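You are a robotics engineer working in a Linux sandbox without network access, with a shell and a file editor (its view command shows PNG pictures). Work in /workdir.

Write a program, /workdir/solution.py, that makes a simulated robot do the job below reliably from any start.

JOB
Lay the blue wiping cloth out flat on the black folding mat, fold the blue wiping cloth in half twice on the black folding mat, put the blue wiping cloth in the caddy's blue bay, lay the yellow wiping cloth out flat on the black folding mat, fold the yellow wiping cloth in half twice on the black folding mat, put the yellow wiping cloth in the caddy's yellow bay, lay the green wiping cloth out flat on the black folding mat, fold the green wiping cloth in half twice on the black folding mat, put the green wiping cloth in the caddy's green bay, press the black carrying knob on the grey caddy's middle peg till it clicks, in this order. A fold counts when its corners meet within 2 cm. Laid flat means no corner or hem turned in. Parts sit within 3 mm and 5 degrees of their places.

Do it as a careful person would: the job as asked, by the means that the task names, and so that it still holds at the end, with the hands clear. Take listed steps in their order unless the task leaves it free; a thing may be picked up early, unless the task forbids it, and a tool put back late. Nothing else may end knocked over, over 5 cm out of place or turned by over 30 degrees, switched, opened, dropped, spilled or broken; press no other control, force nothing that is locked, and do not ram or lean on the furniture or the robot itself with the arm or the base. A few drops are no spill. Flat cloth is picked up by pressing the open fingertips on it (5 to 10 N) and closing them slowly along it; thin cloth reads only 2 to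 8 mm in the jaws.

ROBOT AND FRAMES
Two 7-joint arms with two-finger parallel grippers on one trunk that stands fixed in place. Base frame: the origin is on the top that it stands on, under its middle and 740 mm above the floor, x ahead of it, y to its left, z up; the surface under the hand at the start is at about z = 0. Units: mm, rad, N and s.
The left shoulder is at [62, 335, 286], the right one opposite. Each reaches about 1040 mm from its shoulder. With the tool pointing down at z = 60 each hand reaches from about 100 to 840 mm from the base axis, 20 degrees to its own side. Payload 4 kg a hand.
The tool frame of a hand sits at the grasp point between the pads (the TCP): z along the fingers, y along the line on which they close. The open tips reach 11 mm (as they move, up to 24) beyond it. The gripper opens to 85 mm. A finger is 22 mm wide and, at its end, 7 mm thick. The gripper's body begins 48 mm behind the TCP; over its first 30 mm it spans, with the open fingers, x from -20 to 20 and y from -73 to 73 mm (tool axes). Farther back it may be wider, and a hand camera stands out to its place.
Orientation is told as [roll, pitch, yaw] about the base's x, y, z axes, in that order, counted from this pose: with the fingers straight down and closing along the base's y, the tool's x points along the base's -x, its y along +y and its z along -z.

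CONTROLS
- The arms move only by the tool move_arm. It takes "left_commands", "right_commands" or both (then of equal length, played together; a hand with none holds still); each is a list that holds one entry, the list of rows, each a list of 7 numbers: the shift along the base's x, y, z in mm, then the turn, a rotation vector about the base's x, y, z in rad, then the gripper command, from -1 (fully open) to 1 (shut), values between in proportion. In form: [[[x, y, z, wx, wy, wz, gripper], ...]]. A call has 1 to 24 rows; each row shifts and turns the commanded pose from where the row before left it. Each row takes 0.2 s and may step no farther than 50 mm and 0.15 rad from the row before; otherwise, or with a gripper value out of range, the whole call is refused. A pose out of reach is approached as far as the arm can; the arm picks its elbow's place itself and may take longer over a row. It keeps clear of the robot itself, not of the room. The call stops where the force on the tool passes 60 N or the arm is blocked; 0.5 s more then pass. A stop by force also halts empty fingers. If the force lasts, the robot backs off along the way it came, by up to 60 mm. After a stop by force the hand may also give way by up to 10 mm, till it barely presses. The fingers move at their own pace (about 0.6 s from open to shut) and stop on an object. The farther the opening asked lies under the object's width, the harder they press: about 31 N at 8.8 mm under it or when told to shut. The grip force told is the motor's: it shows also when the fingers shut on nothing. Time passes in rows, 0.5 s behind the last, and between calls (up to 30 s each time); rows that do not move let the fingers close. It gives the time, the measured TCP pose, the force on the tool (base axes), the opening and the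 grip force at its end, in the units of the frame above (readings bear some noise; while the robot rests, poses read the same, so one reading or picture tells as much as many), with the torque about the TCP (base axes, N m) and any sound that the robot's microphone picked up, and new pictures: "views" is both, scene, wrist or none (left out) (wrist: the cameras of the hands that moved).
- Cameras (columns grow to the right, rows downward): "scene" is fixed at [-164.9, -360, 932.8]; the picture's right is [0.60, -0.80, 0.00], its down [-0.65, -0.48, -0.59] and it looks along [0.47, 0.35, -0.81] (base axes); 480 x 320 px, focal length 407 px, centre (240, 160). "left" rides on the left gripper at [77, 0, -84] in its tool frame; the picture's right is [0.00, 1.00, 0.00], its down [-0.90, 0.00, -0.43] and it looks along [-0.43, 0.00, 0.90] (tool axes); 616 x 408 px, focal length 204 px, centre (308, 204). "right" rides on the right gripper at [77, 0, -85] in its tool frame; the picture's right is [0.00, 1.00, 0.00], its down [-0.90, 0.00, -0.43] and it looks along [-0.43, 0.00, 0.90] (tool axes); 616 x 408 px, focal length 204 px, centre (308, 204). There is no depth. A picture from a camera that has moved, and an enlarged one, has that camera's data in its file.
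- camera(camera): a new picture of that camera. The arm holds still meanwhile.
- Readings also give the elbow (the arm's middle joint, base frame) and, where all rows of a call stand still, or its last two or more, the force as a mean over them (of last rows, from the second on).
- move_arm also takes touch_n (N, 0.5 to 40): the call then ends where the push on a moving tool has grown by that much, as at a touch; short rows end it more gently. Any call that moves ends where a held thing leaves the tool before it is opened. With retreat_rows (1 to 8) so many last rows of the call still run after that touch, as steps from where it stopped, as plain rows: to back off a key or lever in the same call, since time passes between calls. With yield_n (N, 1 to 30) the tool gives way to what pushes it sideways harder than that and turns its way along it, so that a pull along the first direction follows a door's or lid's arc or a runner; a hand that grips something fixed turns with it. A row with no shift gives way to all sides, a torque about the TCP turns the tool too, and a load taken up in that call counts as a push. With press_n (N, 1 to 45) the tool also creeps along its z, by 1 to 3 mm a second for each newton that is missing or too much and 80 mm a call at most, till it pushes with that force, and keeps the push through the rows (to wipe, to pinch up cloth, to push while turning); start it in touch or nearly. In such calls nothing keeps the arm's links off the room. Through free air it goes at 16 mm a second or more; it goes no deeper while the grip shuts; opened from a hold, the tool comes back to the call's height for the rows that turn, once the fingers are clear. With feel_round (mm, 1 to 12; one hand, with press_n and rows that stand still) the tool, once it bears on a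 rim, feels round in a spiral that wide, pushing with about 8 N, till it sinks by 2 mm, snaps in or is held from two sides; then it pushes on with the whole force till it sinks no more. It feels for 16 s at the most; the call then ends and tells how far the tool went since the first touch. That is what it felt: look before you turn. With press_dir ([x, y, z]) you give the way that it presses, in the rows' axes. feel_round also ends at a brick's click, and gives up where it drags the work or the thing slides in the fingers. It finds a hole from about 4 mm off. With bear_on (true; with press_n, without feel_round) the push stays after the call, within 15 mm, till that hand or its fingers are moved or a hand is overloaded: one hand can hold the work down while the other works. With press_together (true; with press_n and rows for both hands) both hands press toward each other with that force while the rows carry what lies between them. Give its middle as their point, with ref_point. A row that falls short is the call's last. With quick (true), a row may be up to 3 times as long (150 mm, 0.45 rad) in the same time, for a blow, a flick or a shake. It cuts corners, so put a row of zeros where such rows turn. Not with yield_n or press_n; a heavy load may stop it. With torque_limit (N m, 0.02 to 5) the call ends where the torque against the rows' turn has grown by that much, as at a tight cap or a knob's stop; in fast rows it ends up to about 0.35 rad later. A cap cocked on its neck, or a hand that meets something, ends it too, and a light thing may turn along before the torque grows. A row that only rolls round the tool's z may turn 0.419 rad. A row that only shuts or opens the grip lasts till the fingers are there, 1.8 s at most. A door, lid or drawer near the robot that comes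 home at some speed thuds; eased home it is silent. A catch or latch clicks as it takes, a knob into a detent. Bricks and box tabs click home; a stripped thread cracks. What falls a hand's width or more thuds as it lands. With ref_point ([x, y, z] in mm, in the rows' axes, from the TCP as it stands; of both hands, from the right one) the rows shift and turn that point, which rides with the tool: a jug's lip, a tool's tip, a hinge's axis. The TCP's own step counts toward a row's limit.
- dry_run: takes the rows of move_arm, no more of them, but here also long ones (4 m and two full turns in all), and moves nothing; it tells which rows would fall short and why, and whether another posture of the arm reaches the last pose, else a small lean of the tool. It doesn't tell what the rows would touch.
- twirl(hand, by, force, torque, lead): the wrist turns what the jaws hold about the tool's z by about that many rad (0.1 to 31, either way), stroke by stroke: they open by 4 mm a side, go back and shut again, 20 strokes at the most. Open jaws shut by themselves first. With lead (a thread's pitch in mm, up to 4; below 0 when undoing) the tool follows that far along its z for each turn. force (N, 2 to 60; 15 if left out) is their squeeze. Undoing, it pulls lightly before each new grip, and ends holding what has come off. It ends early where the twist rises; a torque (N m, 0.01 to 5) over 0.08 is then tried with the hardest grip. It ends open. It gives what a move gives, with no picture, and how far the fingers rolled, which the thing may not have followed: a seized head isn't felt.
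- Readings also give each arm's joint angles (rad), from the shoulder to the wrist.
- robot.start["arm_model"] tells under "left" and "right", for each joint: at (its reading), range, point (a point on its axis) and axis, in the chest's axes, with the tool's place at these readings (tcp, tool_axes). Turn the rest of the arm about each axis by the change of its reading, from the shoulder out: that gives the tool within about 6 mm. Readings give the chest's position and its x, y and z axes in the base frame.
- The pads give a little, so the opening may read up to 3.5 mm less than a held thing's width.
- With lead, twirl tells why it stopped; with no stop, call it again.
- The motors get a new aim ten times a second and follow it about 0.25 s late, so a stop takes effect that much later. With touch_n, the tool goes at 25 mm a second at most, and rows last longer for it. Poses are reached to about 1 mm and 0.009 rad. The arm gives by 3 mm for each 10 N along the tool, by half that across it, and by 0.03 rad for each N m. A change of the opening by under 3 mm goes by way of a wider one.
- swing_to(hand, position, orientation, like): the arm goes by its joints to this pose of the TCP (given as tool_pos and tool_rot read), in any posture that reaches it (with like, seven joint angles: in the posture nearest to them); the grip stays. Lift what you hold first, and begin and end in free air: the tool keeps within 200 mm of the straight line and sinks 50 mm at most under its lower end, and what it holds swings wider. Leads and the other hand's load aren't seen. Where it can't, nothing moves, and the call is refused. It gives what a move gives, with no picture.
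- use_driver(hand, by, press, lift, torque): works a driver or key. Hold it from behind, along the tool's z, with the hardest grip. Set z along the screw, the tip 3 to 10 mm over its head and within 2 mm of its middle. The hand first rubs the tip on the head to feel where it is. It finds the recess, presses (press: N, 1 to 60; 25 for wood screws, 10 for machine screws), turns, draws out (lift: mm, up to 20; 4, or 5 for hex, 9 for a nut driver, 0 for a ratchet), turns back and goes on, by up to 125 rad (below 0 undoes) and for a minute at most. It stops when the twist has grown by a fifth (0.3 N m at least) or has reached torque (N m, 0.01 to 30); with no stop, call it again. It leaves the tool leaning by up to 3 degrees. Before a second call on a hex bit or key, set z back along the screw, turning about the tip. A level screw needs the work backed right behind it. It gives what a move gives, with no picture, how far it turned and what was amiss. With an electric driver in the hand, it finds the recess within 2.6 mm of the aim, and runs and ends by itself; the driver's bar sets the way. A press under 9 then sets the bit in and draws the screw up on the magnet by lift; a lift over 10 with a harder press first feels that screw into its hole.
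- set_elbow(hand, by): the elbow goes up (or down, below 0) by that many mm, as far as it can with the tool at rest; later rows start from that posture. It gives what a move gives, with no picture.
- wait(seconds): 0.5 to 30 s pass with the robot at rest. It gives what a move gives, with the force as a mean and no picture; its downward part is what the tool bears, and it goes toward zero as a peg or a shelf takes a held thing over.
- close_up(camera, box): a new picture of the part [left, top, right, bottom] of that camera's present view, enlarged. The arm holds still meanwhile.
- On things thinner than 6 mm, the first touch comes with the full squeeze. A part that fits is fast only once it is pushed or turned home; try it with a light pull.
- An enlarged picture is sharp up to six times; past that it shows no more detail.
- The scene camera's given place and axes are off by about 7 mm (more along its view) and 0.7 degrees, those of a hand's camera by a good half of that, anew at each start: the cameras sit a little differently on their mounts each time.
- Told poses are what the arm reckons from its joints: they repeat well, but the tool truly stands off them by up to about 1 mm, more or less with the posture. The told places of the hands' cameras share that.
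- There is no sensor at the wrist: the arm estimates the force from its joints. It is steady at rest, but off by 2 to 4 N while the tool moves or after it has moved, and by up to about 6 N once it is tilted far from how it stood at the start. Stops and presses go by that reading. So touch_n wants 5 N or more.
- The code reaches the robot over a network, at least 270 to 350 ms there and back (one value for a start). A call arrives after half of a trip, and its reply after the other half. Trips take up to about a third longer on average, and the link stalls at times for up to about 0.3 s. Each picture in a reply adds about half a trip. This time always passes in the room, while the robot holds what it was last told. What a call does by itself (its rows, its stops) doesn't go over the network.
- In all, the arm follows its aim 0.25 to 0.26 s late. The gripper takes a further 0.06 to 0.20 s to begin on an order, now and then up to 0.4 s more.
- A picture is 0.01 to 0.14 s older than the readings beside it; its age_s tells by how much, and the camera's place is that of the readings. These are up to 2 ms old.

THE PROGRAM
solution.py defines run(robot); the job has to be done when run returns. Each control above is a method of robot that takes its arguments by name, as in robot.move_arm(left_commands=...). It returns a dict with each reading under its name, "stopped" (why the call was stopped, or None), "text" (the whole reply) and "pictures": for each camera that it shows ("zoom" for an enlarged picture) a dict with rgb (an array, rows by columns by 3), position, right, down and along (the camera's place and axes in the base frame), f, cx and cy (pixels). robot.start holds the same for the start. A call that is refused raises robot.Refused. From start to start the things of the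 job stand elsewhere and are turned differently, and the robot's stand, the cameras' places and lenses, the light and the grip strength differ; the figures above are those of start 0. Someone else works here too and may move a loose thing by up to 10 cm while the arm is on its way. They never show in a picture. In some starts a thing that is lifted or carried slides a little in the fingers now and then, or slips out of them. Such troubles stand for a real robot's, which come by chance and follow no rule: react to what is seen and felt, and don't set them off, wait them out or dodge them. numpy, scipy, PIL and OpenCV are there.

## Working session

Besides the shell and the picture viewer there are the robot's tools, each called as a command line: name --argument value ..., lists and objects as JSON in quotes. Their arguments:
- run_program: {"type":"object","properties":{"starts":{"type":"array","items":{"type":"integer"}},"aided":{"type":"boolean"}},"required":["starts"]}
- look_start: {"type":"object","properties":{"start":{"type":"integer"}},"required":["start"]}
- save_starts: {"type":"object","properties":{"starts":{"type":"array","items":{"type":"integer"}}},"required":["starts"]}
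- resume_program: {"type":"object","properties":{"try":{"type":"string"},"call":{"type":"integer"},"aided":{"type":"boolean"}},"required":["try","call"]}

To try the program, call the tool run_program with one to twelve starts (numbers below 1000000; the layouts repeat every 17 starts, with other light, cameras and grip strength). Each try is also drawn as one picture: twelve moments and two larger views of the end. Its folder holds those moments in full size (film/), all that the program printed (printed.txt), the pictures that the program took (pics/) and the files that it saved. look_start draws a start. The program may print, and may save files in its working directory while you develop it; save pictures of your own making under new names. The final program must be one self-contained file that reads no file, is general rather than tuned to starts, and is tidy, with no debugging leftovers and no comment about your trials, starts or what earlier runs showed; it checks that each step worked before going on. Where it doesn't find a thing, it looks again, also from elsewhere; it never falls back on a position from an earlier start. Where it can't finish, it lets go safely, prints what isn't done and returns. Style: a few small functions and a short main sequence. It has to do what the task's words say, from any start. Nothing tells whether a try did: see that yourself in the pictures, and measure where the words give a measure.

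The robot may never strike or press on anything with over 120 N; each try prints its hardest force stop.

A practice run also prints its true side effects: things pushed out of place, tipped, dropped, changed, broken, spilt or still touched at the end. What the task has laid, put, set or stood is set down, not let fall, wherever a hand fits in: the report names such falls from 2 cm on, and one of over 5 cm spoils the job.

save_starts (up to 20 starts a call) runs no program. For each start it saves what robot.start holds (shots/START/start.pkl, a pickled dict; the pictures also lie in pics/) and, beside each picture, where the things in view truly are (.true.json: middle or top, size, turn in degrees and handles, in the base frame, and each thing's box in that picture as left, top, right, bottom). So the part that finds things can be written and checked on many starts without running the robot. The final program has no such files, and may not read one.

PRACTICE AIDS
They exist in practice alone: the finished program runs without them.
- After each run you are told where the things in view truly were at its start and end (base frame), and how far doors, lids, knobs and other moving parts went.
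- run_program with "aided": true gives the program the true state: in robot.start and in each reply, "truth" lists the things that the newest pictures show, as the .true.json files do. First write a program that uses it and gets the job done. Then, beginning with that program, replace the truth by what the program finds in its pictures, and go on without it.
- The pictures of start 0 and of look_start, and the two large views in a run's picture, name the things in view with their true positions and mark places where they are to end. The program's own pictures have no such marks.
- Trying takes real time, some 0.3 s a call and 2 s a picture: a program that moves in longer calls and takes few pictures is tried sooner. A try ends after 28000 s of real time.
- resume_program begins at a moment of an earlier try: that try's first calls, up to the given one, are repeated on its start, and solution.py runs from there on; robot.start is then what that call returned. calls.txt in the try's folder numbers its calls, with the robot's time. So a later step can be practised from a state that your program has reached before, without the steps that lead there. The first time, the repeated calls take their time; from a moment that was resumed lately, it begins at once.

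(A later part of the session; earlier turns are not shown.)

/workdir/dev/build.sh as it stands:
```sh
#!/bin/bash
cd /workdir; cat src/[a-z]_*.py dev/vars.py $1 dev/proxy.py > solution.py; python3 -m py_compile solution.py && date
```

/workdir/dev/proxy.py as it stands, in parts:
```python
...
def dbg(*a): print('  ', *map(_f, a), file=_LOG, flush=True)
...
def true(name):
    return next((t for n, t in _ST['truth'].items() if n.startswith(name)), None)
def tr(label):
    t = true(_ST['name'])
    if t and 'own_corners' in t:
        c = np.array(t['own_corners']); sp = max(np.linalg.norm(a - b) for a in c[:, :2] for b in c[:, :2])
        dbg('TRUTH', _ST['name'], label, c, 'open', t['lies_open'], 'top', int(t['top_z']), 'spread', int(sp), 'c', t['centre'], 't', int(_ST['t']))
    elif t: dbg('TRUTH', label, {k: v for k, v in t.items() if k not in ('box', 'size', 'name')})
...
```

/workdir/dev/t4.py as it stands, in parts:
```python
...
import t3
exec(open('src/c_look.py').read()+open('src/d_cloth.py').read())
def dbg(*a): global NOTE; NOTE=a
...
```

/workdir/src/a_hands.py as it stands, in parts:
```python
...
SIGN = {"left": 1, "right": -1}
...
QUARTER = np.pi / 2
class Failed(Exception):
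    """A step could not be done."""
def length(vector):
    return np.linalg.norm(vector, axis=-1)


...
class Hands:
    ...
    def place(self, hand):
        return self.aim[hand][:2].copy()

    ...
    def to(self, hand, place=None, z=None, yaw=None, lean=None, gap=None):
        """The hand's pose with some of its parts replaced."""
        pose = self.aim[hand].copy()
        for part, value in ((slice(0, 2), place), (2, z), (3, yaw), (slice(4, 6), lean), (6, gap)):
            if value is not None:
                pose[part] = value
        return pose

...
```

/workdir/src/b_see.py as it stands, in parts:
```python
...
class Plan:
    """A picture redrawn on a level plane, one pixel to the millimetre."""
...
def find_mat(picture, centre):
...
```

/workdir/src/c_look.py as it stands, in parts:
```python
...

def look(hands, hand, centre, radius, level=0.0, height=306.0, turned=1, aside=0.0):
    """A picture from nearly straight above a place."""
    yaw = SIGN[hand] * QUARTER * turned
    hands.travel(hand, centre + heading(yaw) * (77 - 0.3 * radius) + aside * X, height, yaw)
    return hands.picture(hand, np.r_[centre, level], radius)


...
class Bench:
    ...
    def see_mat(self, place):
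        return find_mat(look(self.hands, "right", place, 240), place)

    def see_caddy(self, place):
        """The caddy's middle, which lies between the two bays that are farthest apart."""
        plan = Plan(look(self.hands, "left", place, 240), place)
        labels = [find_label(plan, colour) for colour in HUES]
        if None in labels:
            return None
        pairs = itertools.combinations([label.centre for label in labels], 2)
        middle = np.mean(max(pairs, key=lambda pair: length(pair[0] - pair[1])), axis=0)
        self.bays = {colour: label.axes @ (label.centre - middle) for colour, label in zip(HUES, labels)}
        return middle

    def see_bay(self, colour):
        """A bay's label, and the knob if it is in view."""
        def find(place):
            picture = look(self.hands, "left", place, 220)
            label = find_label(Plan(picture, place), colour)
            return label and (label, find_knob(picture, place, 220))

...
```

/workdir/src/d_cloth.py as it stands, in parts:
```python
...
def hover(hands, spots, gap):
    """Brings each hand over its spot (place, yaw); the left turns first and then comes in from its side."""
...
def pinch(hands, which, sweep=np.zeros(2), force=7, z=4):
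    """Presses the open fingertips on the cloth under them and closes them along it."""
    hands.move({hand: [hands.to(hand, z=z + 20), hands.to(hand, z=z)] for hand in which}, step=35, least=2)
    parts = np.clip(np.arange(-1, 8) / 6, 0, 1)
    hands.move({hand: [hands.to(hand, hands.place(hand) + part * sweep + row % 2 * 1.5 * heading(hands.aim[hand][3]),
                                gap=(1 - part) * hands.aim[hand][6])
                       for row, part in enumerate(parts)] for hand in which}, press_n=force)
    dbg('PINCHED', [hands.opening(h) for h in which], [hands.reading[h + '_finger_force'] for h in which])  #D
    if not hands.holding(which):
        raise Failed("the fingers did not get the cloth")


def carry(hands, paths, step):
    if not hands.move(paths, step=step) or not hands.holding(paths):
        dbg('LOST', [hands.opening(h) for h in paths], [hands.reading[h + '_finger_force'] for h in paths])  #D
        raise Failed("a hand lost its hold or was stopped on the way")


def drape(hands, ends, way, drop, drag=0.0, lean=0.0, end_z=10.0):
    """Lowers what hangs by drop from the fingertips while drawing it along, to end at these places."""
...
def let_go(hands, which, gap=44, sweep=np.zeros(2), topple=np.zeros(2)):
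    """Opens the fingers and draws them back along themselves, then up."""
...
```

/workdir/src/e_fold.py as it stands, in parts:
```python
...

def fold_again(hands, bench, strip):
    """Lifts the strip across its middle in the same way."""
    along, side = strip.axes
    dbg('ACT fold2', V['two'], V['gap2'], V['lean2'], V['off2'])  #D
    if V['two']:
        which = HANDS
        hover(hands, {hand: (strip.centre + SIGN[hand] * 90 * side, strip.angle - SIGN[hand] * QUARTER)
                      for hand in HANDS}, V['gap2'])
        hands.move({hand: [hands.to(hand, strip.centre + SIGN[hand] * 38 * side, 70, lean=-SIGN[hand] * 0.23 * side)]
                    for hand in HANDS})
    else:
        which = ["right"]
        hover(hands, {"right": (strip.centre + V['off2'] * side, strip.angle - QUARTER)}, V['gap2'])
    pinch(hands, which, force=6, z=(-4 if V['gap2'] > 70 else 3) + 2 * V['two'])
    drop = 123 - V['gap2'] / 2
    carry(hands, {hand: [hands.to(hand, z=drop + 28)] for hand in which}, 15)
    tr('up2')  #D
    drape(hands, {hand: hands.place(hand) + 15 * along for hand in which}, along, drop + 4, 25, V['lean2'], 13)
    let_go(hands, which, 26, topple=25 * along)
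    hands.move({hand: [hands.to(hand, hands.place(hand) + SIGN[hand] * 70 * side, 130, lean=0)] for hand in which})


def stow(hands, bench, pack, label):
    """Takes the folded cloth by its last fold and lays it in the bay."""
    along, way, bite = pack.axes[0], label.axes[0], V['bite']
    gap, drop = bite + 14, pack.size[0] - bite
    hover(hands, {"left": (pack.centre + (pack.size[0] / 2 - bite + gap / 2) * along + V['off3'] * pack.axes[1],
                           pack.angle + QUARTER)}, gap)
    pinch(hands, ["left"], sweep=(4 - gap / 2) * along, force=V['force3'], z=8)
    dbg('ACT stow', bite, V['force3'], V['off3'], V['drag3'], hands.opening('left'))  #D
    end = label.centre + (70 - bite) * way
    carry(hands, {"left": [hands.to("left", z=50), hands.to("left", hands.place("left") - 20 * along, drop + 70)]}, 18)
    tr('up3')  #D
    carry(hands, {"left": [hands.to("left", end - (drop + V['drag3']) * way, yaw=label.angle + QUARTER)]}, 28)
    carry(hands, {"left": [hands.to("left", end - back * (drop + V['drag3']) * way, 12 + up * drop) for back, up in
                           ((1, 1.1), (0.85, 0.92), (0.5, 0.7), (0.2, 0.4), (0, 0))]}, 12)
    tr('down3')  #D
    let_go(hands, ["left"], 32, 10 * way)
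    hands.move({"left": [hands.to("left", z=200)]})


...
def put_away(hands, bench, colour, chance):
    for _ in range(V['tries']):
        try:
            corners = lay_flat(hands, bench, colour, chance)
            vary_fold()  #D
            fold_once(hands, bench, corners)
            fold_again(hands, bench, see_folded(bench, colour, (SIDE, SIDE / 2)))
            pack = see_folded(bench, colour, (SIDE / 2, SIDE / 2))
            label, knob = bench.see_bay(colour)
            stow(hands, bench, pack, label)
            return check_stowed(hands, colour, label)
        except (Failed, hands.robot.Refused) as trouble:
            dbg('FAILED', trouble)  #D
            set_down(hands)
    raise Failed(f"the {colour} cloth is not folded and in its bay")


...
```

View /workdir/v/a.png

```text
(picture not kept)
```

```bash
cd /workdir; cut -c1-200 runs/033_start5/log.txt | sed -n 6,26p; grep -A3 "ACT fold2" runs/032_start{2,5}/log.txt | cut -c1-170 | tail -8;  grep -A6 "ACT fold2" runs/032_start{2,5}/log.txt | grep -B1 PINCHED | cut -c1-170
```

```text
   TRUTH blue folded [[494,-132,9],[490,-139,8],[247,-146,10],[251,-138,7]] open 0.53 top 17 spread 247 c [370,-83,5] t 185
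   ACT fold2 1 84 0.50 0
#5 [17] t=195.6 swing  r=[366,-174,174] y1.6 F[1,0,0] o=85.2/0.0 e[172,-307]
#6 [20] t=196.6 move_  r=[366,-173,114] y1.6 F[0,0,0] o=85.2/0.1 e[220,-295]
#7 [39] t=209.4 swing  l=[362,86,174] y-1.5 F[0,0,0] o=85.2/0.0 e[161,226]
#8 [41] t=210.4 move_  l=[361,86,174] y-1.5 F[0,0,0] o=85.2/0.1 e[161,226]
#9 [42] t=211.7 move_  l=[361,6,114] y-1.5 F[0,0,0] o=85.2/0.1 e[196,156]
#10 [44] t=213.1 move_  l=[363,-40,94] y-1.5 F[0,0,0] o=85.2/0.1 e[226,174] r=[366,-128,93] y1.6 F[0,-1,0] o=85.2/0.1 e[255,-327]
#11 [47] t=214.7 move_  l=[362,-40,21] y-1.5 F[1,0,0] o=85.2/0.2 e[269,145] r=[364,-128,22] y1.6 F[0,0,-1] o=85.2/0.1 e[318,-298]
#12 [60] t=217.5 move_  l=[364,-43,29] y-1.5 F[0,-1,11] o=11.6/11.3 e[266,148] r=[367,-126,29] y1.6 F[-1,1,18] o=19.6/3.2 e[311,-299]
   PINCHED [12,20] [11,3]
#13 [76] t=219.7 move_  l=[362,-41,126] y-1.5 F[1,-3,-2] o=3.2/7.9 e[205,183] r=[365,-127,125] y1.6 F[0,2,-1] o=3.2/16.6 e[225,-328]
   TRUTH blue up2 [[383,-111,3],[376,-125,19],[359,-140,22],[363,-130,24]] open 0.08 top 131 spread 37 c [370,-78,74] t 219
#14 [87] t=221.9 move_  l=[226,-47,127] y-1.5 F[1,0,0] o=3.2/8.1 e[130,190] r=[229,-131,126] y1.6 F[1,1,1] o=3.2/16.6 e[138,-327]
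#15 [110] t=225.1 move_  l=[391,-43,33] y-1.5 F[0,0,-1] o=3.2/7.4 e[369,170] r=[394,-125,34] y1.5 F[1,0,-1] o=3.2/16.4 e[396,-326]
#16 [123] t=227.7 move_  l=[429,-35,130] y-1.5 F[0,0,-2] o=26.4/0.1 e[350,189] r=[433,-131,130] y1.5 F[-1,0,-1] o=26.4/0.0 e[365,-334]
#17 [126] t=230.5 move_  l=[416,29,154] y-1.5 F[1,0,0] o=26.4/0.0 e[215,185] r=[423,-195,154] y1.6 F[1,0,-2] o=26.4/0.0 e[225,-319]
#18 [128] t=232.0 move_ blue_fold l=[420,200,224] y-1.2 F[0,-1,0] o=26.4/0.1 e[159,275]
#19 [139] t=241.7 swing blue_fold r=[360,-114,330] y-1.6 F[-1,0,-1] o=26.4/0.1 e[116,-302]
#20 [140] t=241.7 close blue_fold 
   FOLDED [142,140] 0.78 0.04 [346,-80]
runs/032_start2/log.txt-#92 [450] t=299.1 move_  r=[340,-88,114] y-1.6 F[1,1,0] o=84.0/0.0 e[200,-225]
runs/032_start2/log.txt-#93 [451] t=301.1 move_  r=[340,-87,20] y-1.6 F[0,2,-1] o=84.0/0.1 e[261,-174]
runs/032_start2/log.txt-#94 [457] t=303.8 move_  r=[341,-86,27] y-1.6 F[0,0,14] o=27.6/3.1 e[255,-176]
--
runs/032_start5/log.txt:   ACT fold2 0 84 6 0
runs/032_start5/log.txt-#144 [686] t=432.1 move_  r=[360,-93,114] y-1.5 F[0,0,-1] o=84.0/0.1 e[212,-227]
runs/032_start5/log.txt-#145 [688] t=433.9 move_  r=[361,-92,20] y-1.5 F[0,0,0] o=84.0/0.1 e[271,-180]
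runs/032_start5/log.txt-#146 [696] t=436.6 move_  r=[362,-93,27] y-1.5 F[1,0,6] o=7.6/4.3 e[266,-183]
runs/032_start2/log.txt-#94 [457] t=303.8 move_  r=[341,-86,27] y-1.6 F[0,0,14] o=27.6/3.1 e[255,-176]
runs/032_start2/log.txt-   PINCHED [28] [3.1]
--
runs/032_start5/log.txt-#146 [696] t=436.6 move_  r=[362,-93,27] y-1.5 F[1,0,6] o=7.6/4.3 e[266,-183]
runs/032_start5/log.txt-   PINCHED [7.6] [4.3]
```

```bash
cd /workdir
python3 - <<'E'
p='src/d_cloth.py'; s=open(p).read()
s=s.replace("    parts = np.clip(np.arange(-1, 8) / 6, 0, 1)\n","    rows = round(hands.aim[which[0]][6] / 7)\n    parts = np.clip(np.arange(-1, rows + 4) / rows, 0, 1)\n")
open(p,'w').write(s)
p='src/c_look.py'; s=open(p).read()
s=s.replace("height=306.0, turned=1, aside=0.0):","height=306.0, turned=None, aside=0.0):")
s=s.replace("    yaw = SIGN[hand] * QUARTER * turned\n","    yaw = SIGN[hand] * (QUARTER * turned if turned else np.clip(SIGN[hand] * hands.aim[hand][3], 0.9, 4.75))\n")
s=s.replace('''find_mat(look(self.hands, "right", place, 240), place)''','''find_mat(look(self.hands, "right", place, 240, turned=1), place)''')
s=s.replace('''plan = Plan(look(self.hands, "left", place, 240), place)''','''plan = Plan(look(self.hands, "left", place, 240, turned=1), place)''').replace('''look(self.hands, "left", place, 220)''','''look(self.hands, "left", place, 220, turned=1)''')
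open(p,'w').write(s)
p='src/e_fold.py'; s=open(p).read()
a=s.index("def fold_again"); b=s.index("def stow")
s=s[:a]+'''def fold_again(hands, bench, strip):
    """Lifts the strip across its middle in the same way."""
    along, side = strip.axes
    which = ["right"]
    if V['two']:
        dbg('ACT fold2 K', V['off2'])  #D
        hover(hands, {"right": (strip.centre - (strip.size[0] / 2 - 22) * along + V['off2'] * side, strip.angle - QUARTER)}, 44)
        pinch(hands, which)
        middle = bench.work + V['off2'] * side
        carry(hands, {"right": [hands.to("right", middle + x * along, z) for x, z in ((-90, 100), (-50, 200), (-70, 245), (-90, 245))]}, 22)
        tr('up2')  #D
        carry(hands, {"right": [hands.to("right", middle + x * along, z) for x, z in ((-75, 222), (-30, 195), (25, 155), (80, 92))]}, 15)
        tr('mid2')  #D
        carry(hands, {"right": [hands.to("right", middle + x * along, z) for x, z in ((50, 80), (15, 65), (-12, 38), (-24, 10))]}, 12)
        tr('down2')  #D
        return let_go(hands, which, 40, -16 * along)
    dbg('ACT fold2 M', V['gap2'], V['force2'], V['off2'])  #D
    hover(hands, {"right": (strip.centre + V['off2'] * side, strip.angle - QUARTER)}, V['gap2'])
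    pinch(hands, which, force=V['force2'], z=(-2 if V['gap2'] > 70 else 4) - 0.25 * V['force2'])
    drop = 123 - V['gap2'] / 2
    carry(hands, {hand: [hands.to(hand, z=drop + 28)] for hand in which}, 15)
    tr('up2')  #D
    drape(hands, {hand: hands.place(hand) + 15 * along for hand in which}, along, drop + 4, 25, 0.5, 13)
    let_go(hands, which, 26, topple=25 * along)


'''+s[b:]
s=s.replace('''            label, knob = bench.see_bay(colour)
''','''            if _spread() > 24: raise Failed('truly uneven')  #D
            label, knob = bench.see_bay(colour)
''')
open(p,'w').write(s)
E
cat > dev/vars.py <<'E'

V = dict(colours=['blue', 'yellow', 'green'], rounds=20, tries=6, tmax=800)
def _pick(*a): return a[_RNG.integers(len(a))]
def _spread():
    t = true(_ST['name'])
    if not t: return 0
    c = np.array(t['own_corners'])[:, :2]; return length(c[:, None] - c).max()
def vary_lay():
    if _ST['t'] > V['tmax']: raise TimeoutError
    V['tip'] = _pick(18, 28); V['endz'], V['sweep'] = _pick((5, 0), (5, -12), (16, 0), (6, 18))
def vary_fold():
    V['two'] = _pick(0, 1); V['gap2'] = _pick(60, 84); V['force2'] = _pick(12, 25); V['off2'] = _pick(0, -15)
    V['bite'] = _pick(28, 46); V['force3'] = _pick(7, 14); V['off3'] = _pick(0, -15); V['drag3'] = _pick(8, 45)
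E
dev/build.sh
```

```text
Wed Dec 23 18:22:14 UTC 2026
```

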